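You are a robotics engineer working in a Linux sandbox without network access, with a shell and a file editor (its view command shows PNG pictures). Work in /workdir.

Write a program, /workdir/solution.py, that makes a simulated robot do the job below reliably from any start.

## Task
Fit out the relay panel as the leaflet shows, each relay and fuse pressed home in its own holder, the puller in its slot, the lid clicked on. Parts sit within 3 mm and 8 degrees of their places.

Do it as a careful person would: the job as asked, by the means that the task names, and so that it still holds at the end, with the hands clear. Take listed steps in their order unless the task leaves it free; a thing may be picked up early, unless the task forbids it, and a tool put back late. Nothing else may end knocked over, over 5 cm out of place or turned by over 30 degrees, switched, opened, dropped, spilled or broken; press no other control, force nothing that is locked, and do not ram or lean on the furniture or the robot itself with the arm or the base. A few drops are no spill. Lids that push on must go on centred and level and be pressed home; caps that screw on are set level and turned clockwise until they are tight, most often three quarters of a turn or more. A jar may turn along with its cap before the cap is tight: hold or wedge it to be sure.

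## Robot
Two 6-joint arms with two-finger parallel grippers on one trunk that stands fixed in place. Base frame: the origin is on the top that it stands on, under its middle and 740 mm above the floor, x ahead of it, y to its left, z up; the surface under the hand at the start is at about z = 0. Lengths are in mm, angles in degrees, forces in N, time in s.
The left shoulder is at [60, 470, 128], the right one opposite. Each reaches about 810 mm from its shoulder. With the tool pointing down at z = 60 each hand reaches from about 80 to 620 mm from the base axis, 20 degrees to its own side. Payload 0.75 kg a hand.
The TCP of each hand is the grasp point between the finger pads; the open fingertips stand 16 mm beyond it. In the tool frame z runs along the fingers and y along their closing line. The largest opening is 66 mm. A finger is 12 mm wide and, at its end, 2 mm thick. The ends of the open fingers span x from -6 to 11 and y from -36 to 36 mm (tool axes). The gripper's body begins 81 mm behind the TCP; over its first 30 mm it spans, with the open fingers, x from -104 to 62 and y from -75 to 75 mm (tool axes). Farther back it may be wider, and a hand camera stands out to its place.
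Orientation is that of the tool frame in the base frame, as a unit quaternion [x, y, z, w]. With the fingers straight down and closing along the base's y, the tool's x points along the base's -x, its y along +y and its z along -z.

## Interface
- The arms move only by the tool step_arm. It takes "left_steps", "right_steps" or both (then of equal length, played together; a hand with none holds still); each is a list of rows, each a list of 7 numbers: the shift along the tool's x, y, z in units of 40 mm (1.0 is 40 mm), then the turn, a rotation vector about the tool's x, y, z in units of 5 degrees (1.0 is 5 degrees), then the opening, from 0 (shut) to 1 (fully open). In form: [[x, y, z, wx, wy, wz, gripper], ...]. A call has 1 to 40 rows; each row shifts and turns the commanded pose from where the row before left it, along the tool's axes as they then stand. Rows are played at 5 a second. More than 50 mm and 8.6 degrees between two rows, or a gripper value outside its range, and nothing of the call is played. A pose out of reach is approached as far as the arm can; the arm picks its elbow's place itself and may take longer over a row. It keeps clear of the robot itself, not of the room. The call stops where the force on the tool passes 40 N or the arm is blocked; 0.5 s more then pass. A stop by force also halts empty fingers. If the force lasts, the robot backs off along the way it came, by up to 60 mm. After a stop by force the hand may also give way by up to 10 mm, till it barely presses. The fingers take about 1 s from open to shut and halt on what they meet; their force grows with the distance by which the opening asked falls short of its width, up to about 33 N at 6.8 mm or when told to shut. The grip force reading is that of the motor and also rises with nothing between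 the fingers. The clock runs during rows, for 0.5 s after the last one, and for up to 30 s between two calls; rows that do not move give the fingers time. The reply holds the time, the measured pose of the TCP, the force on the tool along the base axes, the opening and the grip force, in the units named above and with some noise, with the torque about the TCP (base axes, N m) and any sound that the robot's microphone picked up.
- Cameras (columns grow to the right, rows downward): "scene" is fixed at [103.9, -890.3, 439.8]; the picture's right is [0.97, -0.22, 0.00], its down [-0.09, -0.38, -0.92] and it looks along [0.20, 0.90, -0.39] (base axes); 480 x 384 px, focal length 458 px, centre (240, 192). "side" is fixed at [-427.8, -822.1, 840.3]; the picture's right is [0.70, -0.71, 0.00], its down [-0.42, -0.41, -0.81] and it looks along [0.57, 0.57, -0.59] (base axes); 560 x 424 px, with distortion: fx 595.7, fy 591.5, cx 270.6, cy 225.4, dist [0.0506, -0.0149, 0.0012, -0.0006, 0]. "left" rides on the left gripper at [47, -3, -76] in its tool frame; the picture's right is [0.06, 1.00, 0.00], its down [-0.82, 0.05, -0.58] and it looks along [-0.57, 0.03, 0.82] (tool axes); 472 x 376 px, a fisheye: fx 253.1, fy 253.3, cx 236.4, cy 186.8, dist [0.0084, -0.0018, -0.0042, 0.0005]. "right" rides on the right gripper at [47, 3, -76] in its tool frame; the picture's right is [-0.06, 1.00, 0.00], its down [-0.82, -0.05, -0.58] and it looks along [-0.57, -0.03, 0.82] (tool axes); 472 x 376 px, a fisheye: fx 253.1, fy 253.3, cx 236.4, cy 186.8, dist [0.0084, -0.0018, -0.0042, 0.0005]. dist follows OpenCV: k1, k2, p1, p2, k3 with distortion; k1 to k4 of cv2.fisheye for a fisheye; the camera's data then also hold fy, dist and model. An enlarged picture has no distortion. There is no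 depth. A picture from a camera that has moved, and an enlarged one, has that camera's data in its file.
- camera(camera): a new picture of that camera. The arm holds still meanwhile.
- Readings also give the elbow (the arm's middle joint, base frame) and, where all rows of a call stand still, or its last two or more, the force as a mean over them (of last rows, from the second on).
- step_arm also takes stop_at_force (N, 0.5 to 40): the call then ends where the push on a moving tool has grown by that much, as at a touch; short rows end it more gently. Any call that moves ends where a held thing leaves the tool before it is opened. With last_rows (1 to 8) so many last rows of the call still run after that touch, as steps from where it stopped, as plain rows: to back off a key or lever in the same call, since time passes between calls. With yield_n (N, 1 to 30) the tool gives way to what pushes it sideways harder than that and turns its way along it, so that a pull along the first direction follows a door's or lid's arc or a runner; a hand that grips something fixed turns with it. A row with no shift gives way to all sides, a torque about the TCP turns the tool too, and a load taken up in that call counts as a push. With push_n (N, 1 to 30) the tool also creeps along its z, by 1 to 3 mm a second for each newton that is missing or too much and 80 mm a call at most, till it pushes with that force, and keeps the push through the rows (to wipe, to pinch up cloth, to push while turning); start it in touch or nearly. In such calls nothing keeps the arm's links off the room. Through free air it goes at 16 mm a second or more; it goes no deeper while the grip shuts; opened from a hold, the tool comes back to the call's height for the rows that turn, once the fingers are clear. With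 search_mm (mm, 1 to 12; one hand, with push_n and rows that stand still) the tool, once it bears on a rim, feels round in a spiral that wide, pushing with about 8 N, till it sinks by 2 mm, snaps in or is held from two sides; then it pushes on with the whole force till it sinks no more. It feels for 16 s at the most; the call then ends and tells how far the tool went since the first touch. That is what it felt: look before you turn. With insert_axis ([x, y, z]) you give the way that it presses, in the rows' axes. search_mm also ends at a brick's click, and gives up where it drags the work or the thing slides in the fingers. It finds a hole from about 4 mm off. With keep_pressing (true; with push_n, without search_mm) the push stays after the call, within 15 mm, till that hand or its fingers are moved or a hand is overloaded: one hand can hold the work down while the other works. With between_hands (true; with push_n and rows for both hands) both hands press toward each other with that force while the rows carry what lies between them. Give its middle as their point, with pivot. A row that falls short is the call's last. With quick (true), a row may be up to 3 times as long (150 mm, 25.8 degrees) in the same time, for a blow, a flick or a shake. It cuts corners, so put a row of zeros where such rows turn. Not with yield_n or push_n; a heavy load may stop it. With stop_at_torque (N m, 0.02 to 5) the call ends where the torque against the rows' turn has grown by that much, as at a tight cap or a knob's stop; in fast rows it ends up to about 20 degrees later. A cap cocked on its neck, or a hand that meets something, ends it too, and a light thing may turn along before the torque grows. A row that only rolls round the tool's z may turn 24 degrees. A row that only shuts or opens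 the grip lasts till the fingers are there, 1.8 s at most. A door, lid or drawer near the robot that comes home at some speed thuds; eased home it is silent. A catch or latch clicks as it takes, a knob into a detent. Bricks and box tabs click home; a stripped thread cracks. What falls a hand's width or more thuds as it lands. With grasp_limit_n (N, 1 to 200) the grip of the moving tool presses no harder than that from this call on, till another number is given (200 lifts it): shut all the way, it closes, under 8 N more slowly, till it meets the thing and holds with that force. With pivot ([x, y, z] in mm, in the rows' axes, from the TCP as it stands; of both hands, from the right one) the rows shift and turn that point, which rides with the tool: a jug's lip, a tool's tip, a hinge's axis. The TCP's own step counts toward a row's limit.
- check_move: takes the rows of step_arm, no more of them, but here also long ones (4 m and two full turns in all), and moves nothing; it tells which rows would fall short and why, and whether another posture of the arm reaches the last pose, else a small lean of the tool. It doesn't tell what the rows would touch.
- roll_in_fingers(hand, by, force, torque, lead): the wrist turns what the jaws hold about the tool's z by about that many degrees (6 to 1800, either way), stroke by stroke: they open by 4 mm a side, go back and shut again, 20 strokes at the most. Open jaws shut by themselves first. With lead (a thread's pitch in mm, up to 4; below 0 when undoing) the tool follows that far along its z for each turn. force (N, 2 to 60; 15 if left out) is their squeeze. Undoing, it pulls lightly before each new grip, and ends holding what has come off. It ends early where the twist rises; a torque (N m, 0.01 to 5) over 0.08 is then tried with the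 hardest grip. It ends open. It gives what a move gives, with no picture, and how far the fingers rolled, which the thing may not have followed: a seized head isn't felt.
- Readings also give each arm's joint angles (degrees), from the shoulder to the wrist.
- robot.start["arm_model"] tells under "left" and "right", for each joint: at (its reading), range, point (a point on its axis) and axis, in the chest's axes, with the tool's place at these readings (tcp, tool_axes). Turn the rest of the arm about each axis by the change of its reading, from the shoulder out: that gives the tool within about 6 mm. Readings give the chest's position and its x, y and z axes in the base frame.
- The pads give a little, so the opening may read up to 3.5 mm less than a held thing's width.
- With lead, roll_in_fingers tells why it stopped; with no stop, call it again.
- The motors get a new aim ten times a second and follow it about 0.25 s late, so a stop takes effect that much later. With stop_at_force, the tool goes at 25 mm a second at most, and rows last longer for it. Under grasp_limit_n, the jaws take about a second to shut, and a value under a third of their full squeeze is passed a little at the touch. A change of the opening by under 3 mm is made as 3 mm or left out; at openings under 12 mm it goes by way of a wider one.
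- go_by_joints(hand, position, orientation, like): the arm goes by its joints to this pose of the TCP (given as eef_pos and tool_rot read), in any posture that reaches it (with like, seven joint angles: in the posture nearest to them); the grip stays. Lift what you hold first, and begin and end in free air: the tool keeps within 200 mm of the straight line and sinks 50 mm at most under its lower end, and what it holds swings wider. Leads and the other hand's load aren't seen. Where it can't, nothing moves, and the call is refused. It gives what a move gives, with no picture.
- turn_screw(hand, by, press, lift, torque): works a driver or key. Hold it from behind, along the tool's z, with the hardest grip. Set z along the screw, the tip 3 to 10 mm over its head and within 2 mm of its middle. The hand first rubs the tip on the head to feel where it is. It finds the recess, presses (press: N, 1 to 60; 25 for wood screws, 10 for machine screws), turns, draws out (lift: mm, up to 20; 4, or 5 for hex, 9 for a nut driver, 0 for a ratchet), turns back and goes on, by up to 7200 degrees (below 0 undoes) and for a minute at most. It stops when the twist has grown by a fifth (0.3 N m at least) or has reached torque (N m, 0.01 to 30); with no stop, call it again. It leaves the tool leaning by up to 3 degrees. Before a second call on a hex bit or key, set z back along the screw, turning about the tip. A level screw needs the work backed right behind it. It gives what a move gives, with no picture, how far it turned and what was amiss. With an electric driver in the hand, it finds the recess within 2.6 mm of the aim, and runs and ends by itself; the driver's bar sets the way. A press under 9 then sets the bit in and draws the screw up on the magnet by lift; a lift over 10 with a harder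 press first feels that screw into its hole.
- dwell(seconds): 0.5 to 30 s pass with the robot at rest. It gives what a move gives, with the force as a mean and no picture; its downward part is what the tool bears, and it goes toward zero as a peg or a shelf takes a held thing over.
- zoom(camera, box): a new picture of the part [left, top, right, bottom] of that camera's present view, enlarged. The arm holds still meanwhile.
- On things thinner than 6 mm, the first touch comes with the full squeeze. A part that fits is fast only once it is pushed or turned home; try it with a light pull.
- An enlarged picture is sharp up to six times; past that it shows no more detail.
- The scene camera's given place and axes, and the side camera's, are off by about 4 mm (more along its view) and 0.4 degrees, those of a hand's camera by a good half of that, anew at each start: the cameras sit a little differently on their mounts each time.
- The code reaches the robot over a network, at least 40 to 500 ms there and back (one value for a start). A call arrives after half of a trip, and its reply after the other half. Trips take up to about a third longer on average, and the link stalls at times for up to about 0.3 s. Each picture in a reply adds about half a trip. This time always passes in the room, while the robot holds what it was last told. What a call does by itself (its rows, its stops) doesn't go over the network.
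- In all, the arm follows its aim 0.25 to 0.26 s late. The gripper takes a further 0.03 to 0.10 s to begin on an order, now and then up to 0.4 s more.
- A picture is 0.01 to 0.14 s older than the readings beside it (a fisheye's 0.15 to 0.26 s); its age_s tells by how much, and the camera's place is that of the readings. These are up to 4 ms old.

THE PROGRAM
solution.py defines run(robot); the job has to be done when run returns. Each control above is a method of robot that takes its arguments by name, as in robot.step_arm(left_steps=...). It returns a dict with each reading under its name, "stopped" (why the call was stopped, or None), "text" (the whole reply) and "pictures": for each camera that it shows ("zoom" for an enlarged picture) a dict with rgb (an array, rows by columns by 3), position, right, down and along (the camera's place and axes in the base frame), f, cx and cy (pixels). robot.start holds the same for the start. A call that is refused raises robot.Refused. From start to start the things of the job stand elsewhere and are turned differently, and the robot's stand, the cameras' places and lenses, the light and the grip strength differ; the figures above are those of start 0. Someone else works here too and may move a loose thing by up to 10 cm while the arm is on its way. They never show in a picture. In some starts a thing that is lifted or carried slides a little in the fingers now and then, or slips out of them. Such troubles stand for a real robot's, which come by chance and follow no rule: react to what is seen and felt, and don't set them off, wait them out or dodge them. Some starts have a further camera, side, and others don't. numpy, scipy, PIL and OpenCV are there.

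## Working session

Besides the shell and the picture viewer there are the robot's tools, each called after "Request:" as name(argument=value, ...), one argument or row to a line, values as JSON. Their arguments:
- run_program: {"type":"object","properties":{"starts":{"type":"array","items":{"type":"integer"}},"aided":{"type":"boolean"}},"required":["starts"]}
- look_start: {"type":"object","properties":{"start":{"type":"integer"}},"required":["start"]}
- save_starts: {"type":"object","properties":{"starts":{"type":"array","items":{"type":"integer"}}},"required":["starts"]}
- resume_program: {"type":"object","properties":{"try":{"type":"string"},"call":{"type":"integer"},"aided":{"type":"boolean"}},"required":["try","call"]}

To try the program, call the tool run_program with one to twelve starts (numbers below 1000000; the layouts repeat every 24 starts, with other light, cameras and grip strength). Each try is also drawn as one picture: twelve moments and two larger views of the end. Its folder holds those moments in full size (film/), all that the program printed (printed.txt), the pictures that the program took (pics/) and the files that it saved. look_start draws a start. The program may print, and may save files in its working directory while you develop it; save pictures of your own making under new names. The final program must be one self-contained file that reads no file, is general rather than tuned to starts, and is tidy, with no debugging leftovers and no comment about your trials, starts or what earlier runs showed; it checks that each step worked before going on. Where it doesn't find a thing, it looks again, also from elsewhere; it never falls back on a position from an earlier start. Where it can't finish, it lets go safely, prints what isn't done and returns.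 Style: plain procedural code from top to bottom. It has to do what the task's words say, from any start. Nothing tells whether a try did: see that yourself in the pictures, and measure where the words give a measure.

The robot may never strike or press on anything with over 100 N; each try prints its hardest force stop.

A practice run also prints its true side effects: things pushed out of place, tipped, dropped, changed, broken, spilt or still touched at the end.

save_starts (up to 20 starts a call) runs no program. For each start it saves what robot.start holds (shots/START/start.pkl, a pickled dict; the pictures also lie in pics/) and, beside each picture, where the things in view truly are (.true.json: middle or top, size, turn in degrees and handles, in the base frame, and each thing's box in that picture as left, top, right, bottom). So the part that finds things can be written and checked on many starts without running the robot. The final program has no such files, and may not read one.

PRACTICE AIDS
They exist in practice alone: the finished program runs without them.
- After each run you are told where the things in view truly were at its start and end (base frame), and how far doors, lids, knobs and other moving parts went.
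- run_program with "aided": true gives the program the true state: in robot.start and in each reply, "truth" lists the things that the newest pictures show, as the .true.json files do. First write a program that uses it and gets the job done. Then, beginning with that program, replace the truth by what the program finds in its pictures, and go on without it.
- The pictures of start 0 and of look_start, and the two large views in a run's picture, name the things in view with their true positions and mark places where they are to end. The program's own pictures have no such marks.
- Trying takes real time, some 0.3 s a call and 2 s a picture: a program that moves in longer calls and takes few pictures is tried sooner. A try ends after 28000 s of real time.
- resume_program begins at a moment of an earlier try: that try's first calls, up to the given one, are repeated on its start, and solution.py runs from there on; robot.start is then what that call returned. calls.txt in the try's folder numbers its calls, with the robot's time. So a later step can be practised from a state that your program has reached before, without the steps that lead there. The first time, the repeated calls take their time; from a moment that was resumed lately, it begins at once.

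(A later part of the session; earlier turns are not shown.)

```bash
cd /workdir/dev && cat src/30_panel.py src/35_kinds.py src/40_room.py
```

```text
# ---------------------------------------------------------------- the panel
# Panel frame: origin in the middle of its top, x away from the robot, y to the left.

COLLAR_HEIGHT = 3.45
RIM = {"cube": (31.3, 31.3), "micro": (26.2, 18.6), "maxi": (12.2, 32.6), "mini": (22.2, 8.5), "puller": (11.6, 15.1)}
PRINT_X = {"cube": 17.3, "micro": 19.75, "maxi": -15.1, "mini": -55.2}

# name, kind, place on the panel, the label printed by it and that label's height and width
HOLDERS = [
    ("black relay", "cube", (38, 84), "FAN", (5.8, 14.9)),
    ("yellow relay", "cube", (38, 37), "GLOW", (5.6, 23.3)),
    ("grey relay", "cube", (38, -10), "PUMP", (5.8, 21.7)),
    ("small brown relay", "micro", (38, -51), "HORN", (4.6, 17.5)),
    ("small blue relay", "micro", (38, -88), "LAMP", (4.7, 17.9)),
    ("large blue fuse", "maxi", (-4, 82), "60 A", (5.6, 15.0)),
    ("large orange fuse", "maxi", (-4, 36), "40 A", (5.6, 14.9)),
    ("large red fuse", "maxi", (-4, -10), "50 A", (5.6, 14.9)),
    ("large green fuse", "maxi", (-4, -56), "30 A", (5.6, 14.9)),
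    ("small orange fuse", "mini", (-39, 92), "5", (5.4, 4.5)),
    ("small red fuse", "mini", (-39, 69), "10", (5.4, 7.4)),
    ("small blue fuse", "mini", (-39, 46), "15", (5.8, 7.8)),
    ("small yellow fuse", "mini", (-39, 23), "20", (5.4, 8.2)),
    ("small red fuse", "mini", (-39, 0), "10", (5.4, 7.4)),
    ("small green fuse", "mini", (-39, -23), "30", (5.2, 8.2)),
    ("small white fuse", "mini", (-39, -46), "25", (5.4, 8.2)),
    ("small blue fuse", "mini", (-39, -69), "15", (5.8, 7.8)),
    ("small purple fuse", "mini", (-39, -92), "3", (5.2, 4.5)),
    ("fuse puller", "puller", (-4, -94), "", None),
]
PANEL = {}


def mark_template(size, text, blur, cell):
    """What a holder's rim or a printed label looks like from above."""
    half = [int(np.ceil((s / 2 + (1.0 if text else 1.5)) / cell)) for s in size]
    X, Y = np.meshgrid(*[(np.arange(8 * n + 4) - 4 * n - 1.5) * cell / 4 for n in half], indexing="ij")
    if text:
        sheet = np.zeros((120, 420), np.uint8)
        cv2.putText(sheet, text, (20, 90), cv2.FONT_HERSHEY_SIMPLEX, 3, 255, 12, cv2.LINE_AA)
        x, y, w, h = cv2.boundingRect(sheet)
        image = sample(sheet, np.stack([x + w / 2 - 0.5 + Y * w / size[1], y + h / 2 - 0.5 + X * h / size[0]], -1)) / 255
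    else:
        image = np.abs(np.maximum(np.abs(X) - size[0] / 2, np.abs(Y) - size[1] / 2)) < 1.0
    image = cv2.resize(image.astype(np.float32), (2 * half[1] + 1, 2 * half[0] + 1), interpolation=cv2.INTER_AREA)
    return cv2.GaussianBlur(image, (0, 0), blur / cell, borderType=cv2.BORDER_CONSTANT)


def draw_panel():
    """Templates of the single marks, and a rough one of the whole top."""
    marks, whole = [], np.zeros((131, 221), np.float32)
    for index, (_, kind, (x, y), text, size) in enumerate(HOLDERS):
        found = [((x, y, COLLAR_HEIGHT), RIM[kind], "")]
        if text:
            found.append(((PRINT_X[kind], y + (0.0 if text[0] == "1" or kind in ("cube", "micro") else 0.2), 0), size, text))
        for place, extent, words in found:
            marks.append(dict(holder=index, place=np.array(place), text=words, image=mark_template(extent, words, 0.5, 0.25)))
            small = mark_template(extent, words, 0.8, 1.0) * (1.0 if words else 0.5)
            i, j = round(65 - place[0]) - small.shape[0] // 2, round(110 - place[1]) - small.shape[1] // 2
            whole[i:i + small.shape[0], j:j + small.shape[1]] += small
    PANEL.update(marks=marks, whole=whole - cv2.GaussianBlur(whole, (0, 0), 3), sights=[], filled={})


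def peak(scores):
    """The best score and its place, to a fraction of a cell, from the middle of the array."""
    _, best, _, (j, i) = cv2.minMaxLoc(scores)
    if not (0 < i < scores.shape[0] - 1 and 0 < j < scores.shape[1] - 1):
        return -1.0, np.zeros(2)
    fine = [0.5 * (a - b) / (a - 2 * best + b - 1e-9)
            for a, b in (scores[[i - 1, i + 1], j], scores[i, [j - 1, j + 1]])]
    return best, np.array([i, j]) + fine - (np.array(scores.shape) - 1) / 2


def plan_view(picture, image, to_camera, middle, shape, cell):
    """The image laid on a level plane: rows run along -x, columns along -y."""
    X, Y = np.meshgrid(*[-(np.arange(n) - (n - 1) / 2) * cell for n in shape], indexing="ij")
    return sample(image, project(picture, apply(to_camera, np.stack([X, Y, 0 * X], -1) + middle)))


def brightness(picture):
    return np.sqrt(picture["rgb"].mean(2, dtype=np.float32))


def rough_panel(picture, C, reach, turns, heights):
    """Corrects a camera pose in the panel's frame by matching the whole top."""
    grey, whole = brightness(picture), PANEL["whole"]
    best = (-np.inf, C)
    for height in heights:
        for turn in turns:
            tried = twist([0, 0, height, 0, 0, turn]) @ C
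            view = plan_view(picture, grey, inv(tried), (0, 0, 1), np.array(whole.shape) + 2 * reach, 1.0)
            view = np.clip(view - cv2.GaussianBlur(view, (0, 0), 3), -1, 1)
            score, place = peak(cv2.matchTemplate(view, whole, cv2.TM_CCORR))
            if score > best[0]:
                best = (score, shifted(tried, [*place, 0]))
    return best[1]


def fine_panel(picture, C, reaches=(6, 4, 2.5)):
    """Fits a camera pose in the panel's frame to the marks; gives it with the number that agree."""
    grey, agreed = brightness(picture), 0
    scale = 253 / picture["f"]
    for reach in reaches:
        to_camera, places, pixels = inv(C), [], []
        for mark in PANEL["marks"]:
            covered = not mark["text"] and mark["holder"] in PANEL["filled"]
            if covered or not inside(picture, project(picture, apply(to_camera, mark["place"])), 5):
                continue
            view = plan_view(picture, grey, to_camera, mark["place"], np.array(mark["image"].shape) + int(8 * reach), 0.25)
            score, place = peak(cv2.matchTemplate(view, mark["image"], cv2.TM_CCOEFF_NORMED))
            if score > (0.55 if mark["text"] else 0.35):
                places.append(mark["place"])
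                pixels.append(project(picture, apply(to_camera, mark["place"] - [*place * 0.25, 0])))
        if len(places) < 5:
            return C, 0

        def misfit(v):
            seen = project(picture, apply(inv(twist(v) @ C), places))
            return np.r_[scale * (seen - pixels).ravel(), v[:3] * 0.01, v[3:] * 0.05]

        fit = least_squares(misfit, np.zeros(6), loss="cauchy", f_scale=(reach / 3.2) ** 1.7, max_nfev=12)
        C = twist(fit.x) @ C
        agreed = int(np.sum(np.hypot(*fit.fun[:-6].reshape(-1, 2).T) < 0.6))
    return C, agreed


def sight_panel(picture, reach=0, turns=range(-6, 7, 2), least=12):
    """The camera's pose in the panel's frame, kept for the calibration; None if the panel doesn't show."""
    C = inv(PANEL["pose"]) @ camera_of(picture)
    if reach:
        C = rough_panel(picture, C, reach, turns, (-10, 0, 10))
    C, agreed = fine_panel(picture, C)
    if agreed < least:
        return None
    PANEL["sights"].append((picture["hand"], picture["q"], stated_camera(picture), C))
    return C


def calibrate():
    """Fits both arms' joint offsets, their cameras' mounts and the panel's pose to all sightings."""
    def unpack(v):
        return twist([*v[:3], 0, 0, v[3]]), {hand: (np.radians(w[:6]), w[6:]) for hand, w in zip(HANDS, v[4:].reshape(2, 12))}

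    def misfit(v):
        panel, arms = unpack(v)
        errors = []
        for hand, q, stated, seen in PANEL["sights"]:
            error = correction(hand, q, *arms[hand]) @ stated @ inv(panel @ seen)
            tip = apply(forward(hand, q), TIP)
            errors += [(apply(error, tip) - tip) / 0.4, np.degrees(cv2.Rodrigues(error[:3, :3])[0][:, 0]) / 0.2]
        return np.r_[np.ravel(errors), v[4:] / np.tile([3] * 6 + [2.5] * 3 + [0.35] * 3, 2), (v[2] - PANEL_HEIGHT) / 1.0]

    start = np.r_[PANEL["pose"][:3, 3], turn_of(PANEL["pose"])[2],
                  *[np.r_[np.degrees(ARM[hand]["offsets"]), ARM[hand]["mount"]] for hand in HANDS]]
    fit = least_squares(misfit, start, loss="soft_l1", f_scale=2.0, max_nfev=15)
    PANEL["pose"], arms = unpack(fit.x)
    for hand in HANDS:
        ARM[hand]["offsets"], ARM[hand]["mount"] = arms[hand]
    return fit.fun[:6 * len(PANEL["sights"])].reshape(-1, 6)


PANEL_HEIGHT = 35.0

# ---------------------------------------------------------------- the parts
# Part frame: origin under the middle of the body, z from the blades to the head, x along the blades' width.
# blades: their width, how far their middles stand from the axis in x and in y, and their length.

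KINDS = {
    "cube": dict(body=(28, 28, 25), round=1.2, blades=(6.6, 7.2, 7.1, 10.2)),
    "micro": dict(body=(23, 15.5, 25), round=1.4, blades=(6.3, 5, 2.8, 10.2)),
    "maxi": dict(body=(29.2, 8.9, 21.6), round=0.6, blades=(8.2, 8.2, 0, 12.8)),
    "mini": dict(body=(19.1, 5.0, 12.3), round=0.5, blades=(5.3, 4.65, 0, 6.6)),
    "puller": dict(body=(12, 8, 36), round=0.5, blades=(0, 0, 0, 0)),
}
HUES = {"red": (0, 9), "orange": (17, 11), "brown": (14, 7), "yellow": (42, 12), "green": (124, 35),
        "blue": (233, 18), "purple": (272, 20)}


def blade_block(kind):
    width, x, y, length = KINDS[kind]["blades"]
    return x + width / 2, y + 0.4, length


def part_points(kind):
    (w, t, body), (x, y, length) = KINDS[kind]["body"], blade_block(kind)
    return np.concatenate([lattice([-w / 2, 0, w / 2], [-t / 2, t / 2], [0, body]), lattice([-x, x], [-y, y], [-length])])


# ---------------------------------------------------------------- keeping clear
# Everything on the table is a box: a pose and half sizes.

ROOM = {}
PARTS = []


def box(frame, low, high):
    low, high = np.array(low, float), np.array(high, float)
    return frame @ shifted(np.eye(4), (low + high) / 2), (high - low) / 2


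def lattice(xs, ys, zs):
    return np.stack(np.meshgrid(xs, ys, zs, indexing="ij"), -1).reshape(-1, 3).astype(float)


def finger_section(z):
    """The finger's x range, and its inner and outer face counted from the pad, at a height along the tool."""
    back = 16 - z
    return (max(-1.8 - 0.38 * back, -27), 8.2 + 0.21 * back if back < 52 else 28), (0.05 * back, min(2 + 0.35 * back, 25))


def finger_points():
    points = []
    for z in (16, 13, 10, 6, 2, -3, -8, -14, -20, -28, -36, -44, -52, -62, -72):
        xs, ys = finger_section(z)
        points += [lattice(np.linspace(*xs, 4), ys, [z]), lattice(xs, [np.mean(ys)], [z])]
    return np.concatenate(points)


FINGER = finger_points()
PALM = np.concatenate([
    lattice([-27, 0, 27], np.linspace(-75, 75, 9), [-79, -100]),
    lattice([62], [-10, 10], [-82]), lattice([52], [-10, 10], [-70]), lattice([40], [-10, 10], [-79]),
    lattice([-101], [-23, 0, 23], [-96]), lattice([-111], [-23, 0, 23], [-118]), lattice([-80], [-23, 0, 23], [-105, -130]),
    lattice([-60], [-23, 23], [-113]),
    [[45 * np.cos(a), 45 * np.sin(a), z] for a in np.arange(8) * np.pi / 4 for z in (-135, -175, -220)]])


def hand_points(opening):
    half = FINGER + [0, opening / 2, 0]
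    return np.concatenate([half, half * [1, -1, 1], PALM])


def part_boxes(part):
    (w, t, body), (x, y, length) = KINDS[part["kind"]]["body"], blade_block(part["kind"])
    return [box(part["pose"], (-w / 2, -t / 2, 0), (w / 2, t / 2, body)), box(part["pose"], (-x, -y, -length), (x, y, 0))]


def obstacles(without=None):
    boxes = [b for group in ROOM.values() for b in group]
    for part in PARTS:
        if part is not without and part["pose"] is not None:
            boxes += part_boxes(part)
    frames = np.array([inv(frame) for frame, _ in boxes])
    return frames[:, :3, :3], frames[:, :3, 3], np.array([half for _, half in boxes])


def box_distance(local, half):
    out = np.abs(local) - half
    return np.linalg.norm(np.maximum(out, 0), axis=-1) + np.minimum(out.max(-1), 0)


def distances(points, boxes, within=60.0):
    """Each point's distance to the nearest box, up to a limit."""
    R, t, half = boxes
    middle = (points.min(0) + points.max(0)) / 2
    near = box_distance(R @ middle + t, half) < np.linalg.norm(points.max(0) - middle) + within
    if not near.any():
        return np.full(len(points), within)
    local = points @ R[near].transpose(0, 2, 1) + t[near, None]
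    return np.minimum(box_distance(local, half[near, None]).min(0), within)


def clearance(hand, q, boxes, points):
    """How near the tool's points and the forearm come to the boxes or the table."""
    _, roots, T = chain(hand, q + ARM[hand]["offsets"])
    tool = apply(T, points)
    forearm = np.linspace(roots[2], roots[3], 8)
    return min(distances(tool, boxes).min(), tool[:, 2].min(), distances(forearm, boxes, 110).min() - 50)


def way_to(hand, goal, boxes, points, margin):
    """Joint angles to pass through so that the hand keeps clear of everything; None if there is no such way."""
    start = ARM[hand]["q"]
    ends = [(q, tool_at(hand, q)[:3, 3], clearance(hand, q, boxes, points)) for q in (start, goal)]

    def is_clear(a, b):
        for q in joint_path(hand, a, b, 20, 5):
            here = tool_at(hand, q)[:3, 3]
            needed = min([margin] + [room - 1 + 0.15 * np.linalg.norm(here - place) for _, place, room in ends])
            if clearance(hand, q, boxes, points) < needed:
                return False
        return True

    def raised(q, by):
        T = tool_at(hand, q)
        for inward in (0, 0.5, 1.5):
            toward = (shoulder(hand) - T[:3, 3]) * [1, 1, 0]
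            above = joints_for(hand, shifted(T, by * (UP + inward * toward / np.linalg.norm(toward))))
            if within_limits(above):
                return above
        return q

    home = home_joints(hand)
    routes = [[goal]]
    for by in (40, 90, 160):
        first, last = raised(start, by), raised(goal, by)
        routes += [[first, goal], [last, goal], [first, last, goal]]
    routes += [[first, home, last, goal], [home, goal]]
    for route in routes:
        if all(is_clear(a, b) for a, b in zip([start] + route, route)):
            return route
    return None


def travel(hand, T, held=None, rest=1, margin=22.0):
    """Takes the hand through free air to a pose; tells whether it got there."""
    goal = joints_for(hand, T)
    if not within_limits(goal):
        return False
    other = HANDS[1 - HANDS.index(hand)]
    if np.abs(ARM[other]["q"] - home_joints(other))[:3].max() > 0.1 and not np.allclose(goal, home_joints(hand)):
        go_home(other)
    points = hand_points(max(ARM[hand]["width"], 66 * ARM[hand]["grip"]))
    if held is not None:
        points = np.concatenate([points, apply(held["in_hand"], part_points(held["kind"]))])
    route = way_to(hand, goal, obstacles(held), points, margin)
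    if route is None:
        return False
    path = [q for a, b in zip([ARM[hand]["q"]] + route, route) for q in joint_path(hand, a, b)]
    if follow(hand, path, rest):
        return True
    resync(hand)
    return False


def home_joints(hand):
    return joints_for(hand, pose(DOWN, [290, 450 * SIDE[hand], 250]))


def go_home(hand):
    return travel(hand, tool_at(hand, home_joints(hand)), rest=0)


def viewing(target, R, distance, aim=(-0.66, 0, 0.75)):
    """The tool pose that has the target so far before the camera, just beyond the fingertips."""
    return pose(R, np.asarray(target) - R @ (np.array(aim) * distance + LENS))


def go_to_view(hand, target, distance, unlike=(), slant=0.0):
    """Puts the camera over a point, as nearly upright (or at the given slant) as the arm and the room allow."""
    boxes, points, choices = obstacles(), hand_points(66), []
    for yaw in range(0, 360, 20):
        for tilt in (-10, 5, 20, 32, 42, 55):
            for lean in (0, -20, 20):
                for far in (1.0, 1.4):
                    T = viewing(target, tool_turn(yaw, tilt, lean), distance * far)
                    q = joints_for(hand, T)
                    if within_limits(q, 2):
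                        ray = (apply(T, LENS) - target) / (distance * far)
                        cost = abs(np.degrees(np.arccos(min(ray[2], 1))) - slant) + 50 * (far - 1)
                        cost += 0.25 * np.degrees(np.abs(q - ARM[hand]["q"])).max()
                        cost += sum(max(0, 80 - 200 * np.linalg.norm(ray - seen)) for seen in unlike)
                        choices.append((cost, len(choices), T, q, ray))
    for _, _, T, q, ray in sorted(choices)[:150]:
        if clearance(hand, q, boxes, points) > 24 and travel(hand, T, rest=2):
            return ray
    return None
```

```bash
cd /workdir/dev && cat src/50_survey.py src/55_fit.py; for f in build.py devlog.py e6.py dv.py fake.py t3.py t3a.py; do echo "### $f"; cat $f; done
```

```text
# ---------------------------------------------------------------- the map of the table
# Every wide picture is laid on the table's plane in units of the table's own colour. Their median
# shows each thing's footprint, free of glare, shadows and what stands in the way.

MAP_LOW, MAP_SHAPE, CELL = np.array([-60.0, -600.0]), (400, 600), 2.0
VIEWS = []


def map_points(z=0.0):
    return lattice(*[MAP_LOW[k] + CELL * np.arange(MAP_SHAPE[k]) for k in (0, 1)], [z]).reshape(*MAP_SHAPE, 3)


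def finger_mask(picture, opening, grow=3):
    """The pixels that the hand's own fingers cover."""
    to_camera = inv(camera_of(picture)) @ tool_at(picture["hand"], picture["q"])
    mask = np.zeros(picture["rgb"].shape[:2], np.uint8)
    levels = np.unique(FINGER[:, 2])
    for side in (1, -1):
        for low, high in zip(levels, levels[1:]):
            slab = FINGER[(FINGER[:, 2] >= low) & (FINGER[:, 2] <= high)]
            seen = apply(to_camera, (slab + [0, opening / 2, 0]) * [1, side, 1])
            if picture.get("model") == "fisheye" or seen[:, 2].min() > 5:
                cv2.fillConvexPoly(mask, cv2.convexHull(project(picture, seen).astype(np.int32)), 1)
    return cv2.dilate(mask, np.ones((2 * grow + 1, 2 * grow + 1), np.uint8)) > 0


def table_tint(pictures):
    """The colour cast of the bare table in a camera's pictures."""
    colours = np.concatenate([p["rgb"][::6, ::6].reshape(-1, 3) for p in pictures]).astype(np.float32)
    light = colours.mean(1)
    pale = (light > 0.7 * np.percentile(light, 80)) & (colours.max(1) < 245) & (np.ptp(colours, axis=1) < 0.45 * light)
    return np.median(colours[pale] / light[pale, None], 0)


def table_shade(image, usable, size, tint):
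    """The bare table's colour at each pixel of an image, shadows included."""
    light = image.mean(2)
    level = np.percentile(light[usable], 80)
    bare = usable & (np.ptp(image / tint, axis=2) < 0.16 * light) & (light > 0.4 * level)
    weight = cv2.GaussianBlur(np.float32(bare), (0, 0), size) + 1e-3
    filled = np.where(bare, light, (cv2.GaussianBlur(np.float32(light * bare), (0, 0), size) + 1e-3 * level) / weight)
    return cv2.medianBlur(np.uint8(filled), 4 * int(size / 1.5) + 1)[..., None] * tint + 1.0


def lay_out(picture):
    """A wide picture on the map: its colours against the table's, and how much each cell counts."""
    C, ground = camera_of(picture), map_points(4.0)
    seen = apply(inv(C), ground)
    pixels = project(picture, seen)
    hidden = sample(np.uint8(finger_mask(picture, picture["opening"], 6)), pixels) > 0
    distance = np.linalg.norm(seen, axis=2)
    steep = (C[2, 3] - 4) / distance
    usable = inside(picture, pixels, 3) & ~hidden & (seen[..., 2] > 0.45 * distance) & (steep > 0.5)
    for hand in HANDS:
        usable &= np.hypot(*(ground - shoulder(hand)).transpose(2, 0, 1)[:2]) > 70
    image = sample(picture["rgb"], pixels).astype(np.float32)
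    if usable.sum() < 500:
        return image * 0, usable * 0.0
    return np.float32(image / table_shade(image, usable, 14, ARM[picture["hand"]]["tint"])), np.float32(usable * steep ** 4 * (300 / distance))


def weighted_median(layers):
    colours, weights = np.array([c for c, _ in layers]), np.array([w for _, w in layers])
    total = weights.sum(0)
    result = np.ones((*MAP_SHAPE, 3), np.float32)
    for k in range(3):
        order = np.argsort(colours[..., k], 0)
        middle = (np.cumsum(np.take_along_axis(weights, order, 0), 0) >= total / 2).argmax(0)
        result[..., k] = np.take_along_axis(colours[..., k], np.take_along_axis(order, middle[None], 0), 0)[0]
    result[total == 0] = 1
    return result, total


# ---------------------------------------------------------------- fitting a part's edges to pictures

OUTLINES = {}


def outline(kind):
    """The part's edges in short pieces: middle, direction, length, the two faces that meet there."""
    if kind not in OUTLINES:
        size = KINDS[kind]
        half = np.array(size["body"]) / 2 - size["round"]
        middle, axes, pieces = UP * size["body"][2] / 2, np.eye(3), []
        for k in range(3):
            count = int(np.clip(half[k] / 3, 1, 4))
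            length = (2 * half[k] - 1) / count
            for a, b in ((1, 1), (1, -1), (-1, 1), (-1, -1)):
                first, second = a * axes[k - 1], b * axes[k - 2]
                for along in (np.arange(count) - (count - 1) / 2) * length:
                    pieces.append((middle + (first + second) * half + along * axes[k], axes[k], length, first, second, False))
        width, x, y, length = size["blades"]
        for root in np.unique(lattice([-x, x], [-y, y], [0]), axis=0) if length else []:
            pieces.append((root - length * UP, axes[0], width - 2.5, -UP, -UP, True))
            for side in (axes[0], -axes[0]):
                for depth in (0.27, 0.65):
                    pieces.append((root + side * width / 2 - depth * length * UP, UP, 0.38 * length, side, side, True))
        OUTLINES[kind] = [np.array(column) for column in zip(*pieces)]
    return OUTLINES[kind]


def hue_of(colours):
    """Hue (degrees) and saturation in linear light, where glare and shade leave the hue alone."""
    light = np.maximum(colours, 1e-3) ** 2.2
    a, b = light[..., 0] - (light[..., 1] + light[..., 2]) / 2, (light[..., 1] - light[..., 2]) * 0.866
    return np.degrees(np.arctan2(b, a)), np.hypot(a, b) / light.max(-1)


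def ramp(values, zero, one):
    return np.clip((values - zero) / (one - zero), 0, 1)


def likeness(colours, colour):
    """How much colours, given against the table's, look like the named one."""
    hue, saturation = hue_of(colours)
    light = colours.max(-1)
    if colour == "black":
        return ramp(light, 0.6, 0.35) * np.maximum(ramp(saturation, 0.6, 0.4), ramp(light, 0.2, 0.12))
    if colour == "grey":
        return ramp(light, 0.97, 0.85) * ramp(light, 0.2, 0.3) * ramp(saturation, 0.4, 0.25)
    if colour == "white":
        return ramp(colours.min(-1), 1.0, 1.08) * ramp(saturation, 0.4, 0.25)
    middle, spread = HUES[colour]
    return ramp(np.abs((hue - middle + 180) % 360 - 180), 1.3 * spread, 0.8 * spread) * ramp(saturation, 0.15, 0.4)


def prepared(picture, colour):
    """A picture made ready for edge fitting: log colours, likeness to the part's colour, and where it is free."""
    rgb = picture["rgb"].astype(np.float32)
    free = ~finger_mask(picture, picture["opening"], 4)
    small = cv2.resize(rgb, None, fx=0.25, fy=0.25, interpolation=cv2.INTER_AREA)
    usable = cv2.resize(np.uint8(free), small.shape[1::-1], interpolation=cv2.INTER_NEAREST) > 0
    shade = cv2.resize(np.float32(table_shade(small, usable, 24, ARM[picture["hand"]]["tint"])), rgb.shape[1::-1])
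    alike = likeness(cv2.GaussianBlur(rgb, (0, 0), 1.5) / shade, colour)
    return dict(picture=picture, camera=camera_of(picture), free=np.float32(free),
                image=np.float32(np.dstack([np.log(cv2.GaussianBlur(rgb, (0, 0), 0.7) + 20), alike])))


def seen_edges(kind, eye):
    """The pieces of edge that show from a point in the part's frame, with their outward direction."""
    middle, along, length, first, second, blade = outline(kind)
    ray = eye - middle
    ray /= np.linalg.norm(ray, axis=1)[:, None]
    out = np.cross(along, ray)
    across = np.linalg.norm(out, axis=1)
    out *= (np.sign(np.sum(out * (first + second), 1) + 1e-9) / (across + 1e-9))[:, None]
    facing = np.stack([np.sum(first * ray, 1), np.sum(second * ray, 1)])
    rim = (facing.max(0) > 0) & (facing.min(0) <= 0) & ~blade
    crease = (facing.min(0) > 0.12) & ~blade
    radius = KINDS[kind]["round"]
    middle = middle + radius * (rim[:, None] * out + crease[:, None] * (first + second) * 0.707)
    half = np.array(KINDS[kind]["body"]) / 2 + 0.3
    enter = (np.array([-half, half])[:, None] + UP * (half[2] - 0.3) - middle) / (ray + 1e-9)
    covered = (enter.min(0).max(1) < enter.max(0).min(1)) & (enter.max(0).min(1) > 0)
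    shown = (rim | crease | (blade & ~covered)) & (across > 0.3)
    return middle[shown], along[shown], length[shown] * across[shown], out[shown], rim[shown], blade[shown]


def search_edges(view, kind, T, reach):
    """Looks across each piece of edge for the step in the picture; gives how far off it is and how clear."""
    to_camera = inv(view["camera"]) @ T
    middle, along, length, out, rim, blade = seen_edges(kind, inv(to_camera)[:3, 3])
    centre, beside, onward = project(view["picture"], apply(to_camera, [middle, middle + 0.5 * out, middle + 0.5 * along]))
    step = max(reach / 10, 0.1)
    offsets = np.arange(-14, 15) * step
    spots = centre[:, None] + 2 * (onward - centre)[:, None] * (length[:, None] * np.linspace(-0.4, 0.4, 6))[..., None]
    pixels = spots[:, :, None] + 2 * (beside - centre)[:, None, None] * offsets[:, None]
    profile = sample(view["image"], pixels.reshape(-1, 29, 2)).reshape(-1, 6, 29, 4).mean(1)
    free = (sample(view["free"], spots) * inside(view["picture"], spots, 3)).min(1) > 0.5
    change = (profile[:, 5:26] + profile[:, 6:27] - profile[:, 3:24] - profile[:, 2:23])[..., :3] / 2
    strength = np.linalg.norm(change, axis=2)
    strength = np.maximum(strength - np.median(strength, axis=1, keepdims=True), 0)
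    clear = strength / (strength + 0.12)
    summed = np.cumsum(np.pad(profile[..., 3], ((0, 0), (1, 0))), 1)
    falls = (summed[:, 4:25] - summed[:, :21] - summed[:, 9:30] + summed[:, 5:26]) / 4
    merit = (clear * (1 + np.where(rim[:, None], 1.0, 0.0) * falls) + 0.05 * strength) * (1 - 0.4 * np.linspace(-1, 1, 21) ** 2)
    best = np.clip(merit.argmax(1), 1, 19)
    low, top, high = np.take_along_axis(strength, best[:, None] + [-1, 0, 1], 1).T
    offset = (best - 10 + np.clip(0.5 * (high - low) / np.maximum(2 * top - low - high, 1e-6), -0.5, 0.5)) * step
    pick = np.arange(len(best)), best
    return dict(middle=middle, out=out, offset=offset, length=length * free, clear=clear[pick], falls=falls[pick],
                rim=rim, blade=blade, alike=profile[:, :6, 3].mean(1))


def fit_part(views, kind, T, reaches, prior=None, blades=True):
    """Moves the part's pose onto the edges. prior: a pose, and its spread in the part's axes (mm, degrees)."""
    centre = shifted(np.eye(4), UP * KINDS[kind]["body"][2] / 2)
    anchor, spread = prior or (T, [8, 8, 8, 15, 15, 15])
    for reach in reaches:
        found = [search_edges(view, kind, T, reach) for view in views]
        e = {key: np.concatenate([f[key] for f in found]) for key in found[0]}
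        rows = np.c_[e["out"], np.radians(np.cross(e["middle"] - centre[:3, 3], e["out"]))]
        trust = np.where(e["rim"], 1.0, np.where(e["blade"], 0.5 * blades, 0.25)) * e["clear"] ** 2 * e["length"] / 6
        strayed = inv(anchor @ centre) @ T @ centre
        strayed, stiff = np.r_[strayed[:3, 3], turn_of(strayed)], 1 / np.array(spread, float) ** 2
        scale, move = 0.1 + 0.2 * reach, np.zeros(6)
        for _ in range(4):
            weight = trust / (scale ** 2 + (rows @ move - e["offset"]) ** 2)
            move = np.linalg.solve(rows.T * weight @ rows + np.diag(stiff), rows.T @ (weight * e["offset"]) - stiff * strayed)
        T = T @ centre @ twist(move) @ inv(centre)
    return T


def judge(views, kind, T):
    """Shares of the outline, the inner edges and the blades that lie on steps, and of the body that has its colour."""
    found = [search_edges(view, kind, T, 1.2) for view in views]
    e = {key: np.concatenate([f[key] for f in found]) for key in found[0]}
    hit = e["clear"] * np.exp(-(e["offset"] / 0.6) ** 2)

    def share(values, which):
        return float(np.sum((values * e["length"])[which]) / (np.sum(e["length"][which]) + 5))

    return np.array([share(hit, e["rim"]), share(hit, ~e["rim"] & ~e["blade"]), share(hit, e["blade"]), share(e["alike"], e["rim"])])


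def lying(kind, x, y, floor, heading, on_edge=False):
    """The pose of a part on its side: x, y of the body's middle, heading from the blades to the head."""
    w, t, body = KINDS[kind]["body"]
    R = rz(np.radians(heading)) @ np.array([[0, 0, 1], [1, 0, 0], [0, 1, 0.0]]) @ rz(np.pi / 2 * on_edge)
    return pose(R, np.array([x, y, floor + (w if on_edge else t) / 2]) - R[:, 2] * body / 2)


def middle_of(kind, T):
    return apply(T, UP * KINDS[kind]["body"][2] / 2)


def same_box(kind, T):
    """All the poses that put a body of about this shape in the same place."""
    size, centre = np.array(KINDS[kind]["body"]), shifted(np.eye(4), UP * KINDS[kind]["body"][2] / 2)
    poses = []
    for R in Rotation.create_group("O").as_matrix().round():
        if np.abs(np.abs(R) @ size - size).max() < 3.5 and R[:, 0].sum() > 0:
            poses.append(T @ centre @ pose(R, 0) @ inv(centre))
    return poses


def locate(views, kind, place, floor=0.0, thorough=False):
    """The pose of a part near a place, and how well it agrees with the pictures."""
    def merit(T):
        return judge(views, kind, T) @ [1, 0.25, 0.5, 0.25]

    flat = [8, 8, 8, 4, 15, 4] if len(views) > 1 else [8, 1, 8, 1, 15, 1]
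    starts = [(lying(kind, *place[:2], floor, heading), flat) for heading in range(0, 90 if kind == "cube" else 180, 22)]
    if thorough:
        chance = np.random.default_rng(0)
        centre = shifted(np.eye(4), UP * KINDS[kind]["body"][2] / 2)
        for _ in range(40):
            T = lying(kind, *place[:2], floor + 3, chance.uniform(0, 360))
            tilt = 25 if kind == "cube" else 14
            starts.append((T @ centre @ twist(chance.normal(0, [4, 2, 4, tilt, 0, tilt])) @ inv(centre), [8, 8, 8, 15, 15, 15]))
    bodies = []
    for T, spread in starts:
        for reach in (8, 6, 4, 3, 2):
            T = fit_part(views, kind, T, [reach], (T, spread), blades=False)
        bodies.append((judge(views, kind, T) @ [1, 0.25, 0, 0.25], len(bodies), T))
    poses, tried = [], []
    for _, _, T in sorted(bodies, reverse=True)[:5]:
        corners = apply(T, lattice(*[[-s / 2, s / 2] for s in KINDS[kind]["body"]]) + UP * KINDS[kind]["body"][2] / 2)
        if all(np.linalg.norm(corners[:, None] - other, axis=2).min(1).max() > 3 for other in tried):
            tried.append(corners)
            poses += [fit_part(views, kind, turned, (2.5, 1.5, 1, 1)) for turned in same_box(kind, T)]
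    merits = [merit(T) for T in poses]
    best = int(np.argmax(merits))
    rivals = [m for m, T in zip(merits, poses) if np.abs(T[:3, 0] @ poses[best][:3, 0]) < 0.8 or T[:3, 2] @ poses[best][:3, 2] < 0.8]
    return poses[best], judge(views, kind, poses[best]), merits[best] - max(rivals)

### build.py
import sys,glob,os
d=os.path.dirname(os.path.abspath(__file__))
src=''.join(open(f).read() for f in sorted(glob.glob(d+'/src/*.py')))
open(d+'/lib.py','w').write(src)
if len(sys.argv)>1:
    extra=''.join(open(d+'/'+f).read() for f in sys.argv[1:] if f!='final')
    open(d+'/../solution.py','w').write(src+extra)
### devlog.py

import pickle, time, os, traceback
np.set_printoptions(precision=2, suppress=True, linewidth=200)
class Proxy:
    def __init__(s, robot):
        s.r = robot; s.start = robot.start; s.Refused = robot.Refused; s.log = []; s.n = 0
    def __getattr__(s, name):
        f = getattr(s.r, name)
        def call(**kw):
            s.n += 1
            r = f(**kw)
            s.log.append(dict(n=s.n, name=name, kw=kw, r={k: v for k, v in r.items() if k != 'pictures'}))
            s.last = r
            return r
        return call
KEEP = []
def keep(name, **kw): KEEP.append(dict(name=name, n=LINK['robot'].n, **kw))
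def state(): return pickle.loads(pickle.dumps(dict(ARM=ARM, PANEL=PANEL, **{k: globals()[k] for k in ('ROOM','PARTS') if k in globals()})))
def restore(st):
    for k, v in st.items():
        globals()[k].clear()
        (globals()[k].update if isinstance(v, dict) else globals()[k].extend)(v)
def run(robot):
    p = Proxy(robot); t = time.time(); c = time.process_time()
    try: main(p)
    except Exception: traceback.print_exc(); print(traceback.format_exc()[-1500:])
    finally:
        pickle.dump(dict(log=p.log, keep=KEEP, start=robot.start), open('log.pkl', 'wb'))
        print('calls', p.n, 'clock', max([0]+[l['r'].get('clock',0) for l in p.log]), 'real', round(time.time() - t), 'cpu', round(time.process_time() - c))
### e6.py
VIEWS=((90,20,260,30),(90,50,260,30),(90,35,180,-30),(135,30,210,30),(180,10,200,40),(20,35,190,50),(-10,10,230,50),(-90,-15,230,50),(-110,-30,280,30))
def main(robot):
    wake_arms(robot); draw_panel()
    PANEL['pose']=pose(np.eye(3),[295,-20,PANEL_HEIGHT])
    I=np.eye(4)
    ROOM['all']=[box(I,(-100,-700,0),(800,700,60))]
    ROOM['leaflet']=[box(pose(ry(np.radians(20)),[450,0,0]),(0,-430,-50),(250,170,310))]
    ROOM['pole']=[box(pose(ry(np.radians(-20)),[0,0,0]),(-30,-30,0),(30,30,600))]
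    ROOM['bases']=[box(I,(-10,470*s-70,0),(130,470*s+70,170)) for s in (1,-1)]
    first=True; truth={}
    def tr():
        for t in robot.last.get('truth',[]) or []:
            if isinstance(t,dict) and 'centre' in t: truth[(t['name'],round(t['centre'][0]/8),round(t['centre'][1]/8))]=t
        return robot.last.get('truth')
    for hand in HANDS:
        s=SIDE[hand]
        for yaw,tilt,d,dy in VIEWS:
            T=viewing(apply(PANEL['pose'],[0,dy*s,0]),tool_turn(s*yaw,tilt),d,(-0.57,0,0.82))
            if not travel(hand,T,rest=2,margin=15): print('skip',hand,yaw); continue
            p=photo(hand); t=tr()
            C=sight_panel(p,120,range(-18,19,3)) if first else sight_panel(p,40)
            keep('cal',pic=p,C=C,truth=t)
            if C is None: print('no panel',hand,yaw); continue
            if first:
                P=camera_of(p)@inv(C); PANEL['pose']=twist([P[0,3],P[1,3],PANEL_HEIGHT,0,0,turn_of(P)[2]]); first=False
            e=calibrate()
        for x,y in ((120,110),(130,300),(300,480),(330,270),(470,130),(540,380)):
            if go_to_view(hand,np.array([x,y*s,0.]),320) is None: print('no view',hand,x,y); continue
            p=photo(hand); keep('survey',pic=p,truth=tr())
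    print(e.std(0),PANEL['pose'][:3,3],turn_of(PANEL['pose'])[2],len(truth))
    for hand in HANDS[::-1]:
        S=[t for t in truth.values() if t['centre'][1]*SIDE[hand]>=0]
        S.sort(key=lambda t:np.arctan2(470-abs(t['centre'][1]),t['centre'][0]-60))
        for t in S:
            c=np.array(t['centre']); rays=[]
            for k in range(2):
                ray=go_to_view(hand,c,205,rays,25*k)
                if ray is None: print('no view',t['name'],c); break
                rays.append(ray); p=photo(hand,c+np.random.uniform(-5,5,3),90); keep('close',pic=p,t=t,truth=robot.last.get('truth'))
    keep('state',st=state())
    go_home('right')
### dv.py
import sys,pickle,glob; sys.path.insert(0,'/workdir'); sys.path.insert(0,'/workdir/dev')
import lib
from lib import *
from mont import montage
np.set_printoptions(precision=2,suppress=True,linewidth=200)
def load(run): return pickle.load(open(glob.glob(f'/workdir/runs/{run}*/log.pkl')[0],'rb'))
def restore(st):
    for k,v in st.items():
        g=getattr(lib,k); g.clear(); (g.update if isinstance(v,dict) else g.extend)(v)
def bgr(p,g=1): return np.ascontiguousarray((255*(p['rgb'][...,::-1]/255.)**g).astype(np.uint8))
def line(im,p,C,X,col,s=1):
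    uv=(project(p,apply(inv(C),X))+.5)*s-.5
    cv2.polylines(im,[np.round(uv*16).astype(np.int32)],False,col,1,cv2.LINE_AA,4)
def setup(run):
    D=load(run); restore([k for k in D['keep'] if k['name']=='state'][-1]['st'])
    for k in D['keep']:
        if 'pic' in k: k['pic'].setdefault('opening',66.)
    for h in HANDS:
        if 'tint' not in ARM[h]: ARM[h]['tint']=table_tint([k['pic'] for k in D['keep'] if k['name'] in('cal','survey') and k['pic']['hand']==h])
    return D
def mapim(M,s=1): 
    im=np.uint8(np.clip(M[::-1,::-1,::-1]*190,0,255)); return np.ascontiguousarray(im if s==1 else cv2.resize(im,None,fx=s,fy=s,interpolation=cv2.INTER_CUBIC))

KIND={h[0]:h[1] for h in HOLDERS}
def colour(n): return 'white' if 'puller' in n else n.split()[-2]
def overlay(view,kind,T,span=60,size=200,g=.8):
    p=view['picture']; C=view['camera']; c=middle_of(kind,T); x=apply(inv(C),c); uv=project(p,x); k=size/(p['f']*span/np.linalg.norm(x))
    M=np.array([[k,0,size/2-k*uv[0]],[0,k,size/2-k*uv[1]]]); im=cv2.warpAffine(bgr(p,g),M,(size,size),flags=cv2.INTER_AREA if k<1 else cv2.INTER_CUBIC)
    m,a,l,o,rim,bl=seen_edges(kind,apply(inv(T),C[:3,3]))
    for mi,ai,li,r,b in zip(m,a,l,rim,bl):
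        e=project(p,apply(inv(C)@T,[mi-ai*li*.3,mi+ai*li*.3]))@M[:,:2].T+M[:,2]
        cv2.line(im,*[tuple(int(v) for v in np.round(q*16)) for q in e],(0,255,0) if r else (255,0,255) if b else (255,255,0),1,cv2.LINE_AA,4)
    return im
### fake.py
# a kinematic stand-in for the robot, to catch crashes before a real run
import sys,pickle,runpy,time; sys.path.insert(0,'/workdir')
import numpy as np
from scipy.spatial.transform import Rotation
import solution as S
class Fake:
    class Refused(Exception): pass
    def __init__(s,n=0):
        s.start=pickle.load(open(f'/workdir/shots/{n}/start.pkl','rb')); s.T={h:S.read_pose(s.start,h) for h in S.HANDS}; s.g={h:1 for h in S.HANDS}; s.t=0
        s.M={h:S.inv(s.T[h])@S.stated_camera(s.start['pictures'][h]) for h in S.HANDS}
    def reply(s):
        r=dict(stopped=None,text='',clock=s.t)
        for h in S.HANDS: r.update({h+'_eef_pos':s.T[h][:3,3],h+'_tool_rot':Rotation.from_matrix(s.T[h][:3,:3]).as_quat(),h+'_grip_width':66*s.g[h],h+'_contact_force':[0,0,0]})
        return r
    def step_arm(s,**kw):
        for h in S.HANDS:
            for r in kw.get(h+'_steps',[]):
                assert np.linalg.norm(r[:3])*40<=50 and np.linalg.norm(r[3:6])*5<=8.6,r
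                s.T[h]=s.T[h]@S.twist(np.r_[np.array(r[:3])*40,np.array(r[3:6])*5]); s.g[h]=r[6]; s.t+=.2
        s.t+=.7
        return s.reply()
    def camera(s,camera,box=None):
        C=s.T[camera]@s.M[camera]; p=dict(s.start['pictures'][camera],position=C[:3,3],right=C[:3,0],down=C[:3,1],along=C[:3,2])
        return dict(pictures={camera:p,'zoom':p},truth=[dict(name='a',centre=[300,200,3]),dict(name='b',centre=[460,-100,3]),dict(name='c',centre=[-8,105,3]),dict(name='c',centre=[120,-330,3]),dict(name='c',centre=[630,330,3])])
    zoom=camera
    def go_by_joints(s,hand,position,orientation,like=None):
        s.T[hand]=S.pose(Rotation.from_quat(orientation).as_matrix(),position); return s.reply()
if __name__=='__main__':
    S.sight_panel=lambda p,*a: (S.PANEL['sights'].append((p['hand'],p['q'],S.stated_camera(p),S.inv(S.PANEL['pose'])@S.stated_camera(p))),S.PANEL['sights'][-1][3])[1]
    import os; os.chdir('/tmp'); S.run(Fake())
### t3.py
from dv import *
ALL=pickle.load(open('/tmp/cal.pkl','rb'))
def load_(hand,q):
    axes, roots, T = chain(hand, q); load = np.zeros(6)
    for mass, place, c in ((1.0, roots[3] + 100 * T[:3, 2], 6), (0.8, roots[3], 3), (0.5, roots[2], 2)):
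        load[:c] += mass * 9.81e-3 * (np.cross(axes, place - roots) @ -UP)[:c]
    return load
BL=dict(o=(6,3.),c=(6,np.array([2.5]*3+[.35]*3)),g=(6,np.array([.01,.2,.2,.5,.5,.01])),b=(6,.3),l=(6,1.),B=(6,np.array([2,2,2,.3,.3,.01])),s=(12,.5),L=(2,2.))
def run(n,use,parts=True):
    sg,obs,P=ALL[n]; G={id(x[1]):load_(x[0],x[1]) for x in sg+obs}
    sig=np.concatenate([np.ones(BL[u][0])*BL[u][1] for u in use]); N=len(sig)
    def corr(w,h,q,way):
        d={};i=0
        for u in use: d[u]=w[i:i+BL[u][0]]; i+=BL[u][0]
        dq=d['o']+d.get('g',0)*G[id(q)]+d.get('b',0)*way+d.get('l',0)*q
        if 's' in d: dq=dq+d['s'][:6]*np.sin(2*q)+d['s'][6:]*np.cos(2*q)
        E=correction(h,q,np.radians(dq),d['c'])
        if 'L' in d:
            r=chain(h,q)[1]; E=shifted(E,(r[2]-r[1])*d['L'][0]/306+(r[3]-r[2])*d['L'][1]/300)
        if 'B' in d: S=shifted(np.eye(4),shoulder(h)); E=S@twist(d['B'])@inv(S)@E
        return E
    def res(v,full=False):
        Pn=twist([*v[:3],0,0,v[3]]); W=dict(zip(HANDS,v[4:].reshape(2,-1))); a=[];b=[]
        for h,q,st,C,cov,way in sg:
            E=inv(Pn)@corr(W[h],h,q,way)@st@inv(C); e=np.r_[E[:3,3],np.degrees(cv2.Rodrigues(E[:3,:3])[0][:,0])]
            a.append(e if full else np.linalg.solve(np.linalg.cholesky(cov+np.diag([.15]*3+[.05]*3)**2),e))
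        for h,q,st,x,tc,way in (obs if parts or full else []):
            y=apply(inv(corr(W[h],h,q,way)@st),tc); u=x/np.linalg.norm(x); e=y-x; d=e@u; e=e-u*d
            b.append([e[0]/.35,e[1]/.35,d/3])
        if full: return np.array(a),np.array(b)*[.35,.35,3]
        return np.r_[np.ravel(a),np.ravel(b),v[4:]/np.tile(sig,2)]
    x=np.r_[P[:3,3],turn_of(P)[2],np.zeros(2*N)]
    for it in range(5):
        r=res(x)
        if it in(0,1,3): J=np.array([(res(x+e*1e-3)-r)/1e-3 for e in np.eye(len(x))]).T
        w=1/np.sqrt(1+(r/2.5)**2) if it>1 else np.ones(len(r)); x=x-np.linalg.solve(J.T*w@J,J.T@(w*r))
    class f: pass
    f.x=x; f.cost=(np.sqrt(1+(res(x)/2.5)**2)-1).sum()*6.25
    a,b=res(f.x,True); return f,a,b
if __name__=='__main__':
  for use in sys.argv[1:]:
    R=[run(n,use) for n in (0,1,4,8)]
    print(use,'cost',[round(f.cost) for f,a,b in R],'panel',np.concatenate([a for f,a,b in R]).std(0),'parts',np.concatenate([b for f,a,b in R]).std(0),'z',[round(float(f.x[2]),1) for f,a,b in R],flush=True)
    if len(use)==3: print('    ',[f.x[4:].reshape(2,-1)[:,12:].round(2).tolist() for f,a,b in R[:2]])
### t3a.py
from dv import *
ALL={}
for n in range(10):
    D=setup(f'012_start{n}'); S=[k for k in D['keep'] if k['name']=='close']; obs=[]; sg=[]
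    steps=[(l['n'],l) for l in D['log'] if l['name']=='step_arm']
    def way(k):
        h=k['pic']['hand']; prev=[l for m,l in steps if m<k['n'] and h+'_steps' in l['kw']]
        return np.sign(k['pic']['q']-inverse(h,read_pose(prev[-2]['r'],h))) if len(prev)>1 else np.zeros(6)
    for o in pickle.load(open(f'/tmp/fit{n}.pkl','rb')):
        t=o['t']; kind=o['kind']
        if t['tilt']!=90 or colour(t['name'])=='white' or o['J'][0]<.45: continue
        for k in S:
            if k['t']['centre']==t['centre']:
                v=prepared(k['pic'],colour(t['name'])); T=o['T']; c=middle_of(kind,T)
                T=lying(kind,c[0],c[1],c[2]-KINDS[kind]['body'][1]/2,np.degrees(np.arctan2(T[1,2],T[0,2])),abs(T[2,0])>.7)
                T=fit_part([v],kind,T,(2,1,1),(T,[3,3,3,.3,.3,.3]),blades=False)
                c=apply(T,UP*(KINDS[kind]['body'][2]-KINDS[kind]['blades'][3])/2)
                tc=np.array(t['centre']); tc[2]=t['foot_top_z'][0]+KINDS[kind]['body'][1]/2
                obs.append((k['pic']['hand'],k['pic']['q'],stated_camera(k['pic']),apply(inv(v['camera']),c),tc,way(k)))
    for k in D['keep']:
        if k['name'] in('cal','survey'):
            p=k['pic']; C=k.get('C')
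            if C is None:
                C,a=fine_panel(p,inv(PANEL['pose'])@camera_of(p))
                if a<15: continue
            X=np.array([m['place'] for m in PANEL['marks']]); X=X[inside(p,project(p,apply(inv(C),X)),5)]
            f=lambda v:project(p,apply(inv(twist(v)@C),X)).ravel()
            J=np.array([(f(e*1e-3)-f(e*0))/1e-3 for e in np.eye(6)]).T
            sg.append((p['hand'],p['q'],stated_camera(p),C,np.linalg.inv(J.T@J)*0.25**2,way(k)))
    ALL[n]=(sg,obs,PANEL['pose'].copy())
pickle.dump(ALL,open('/tmp/cal.pkl','wb'))
```

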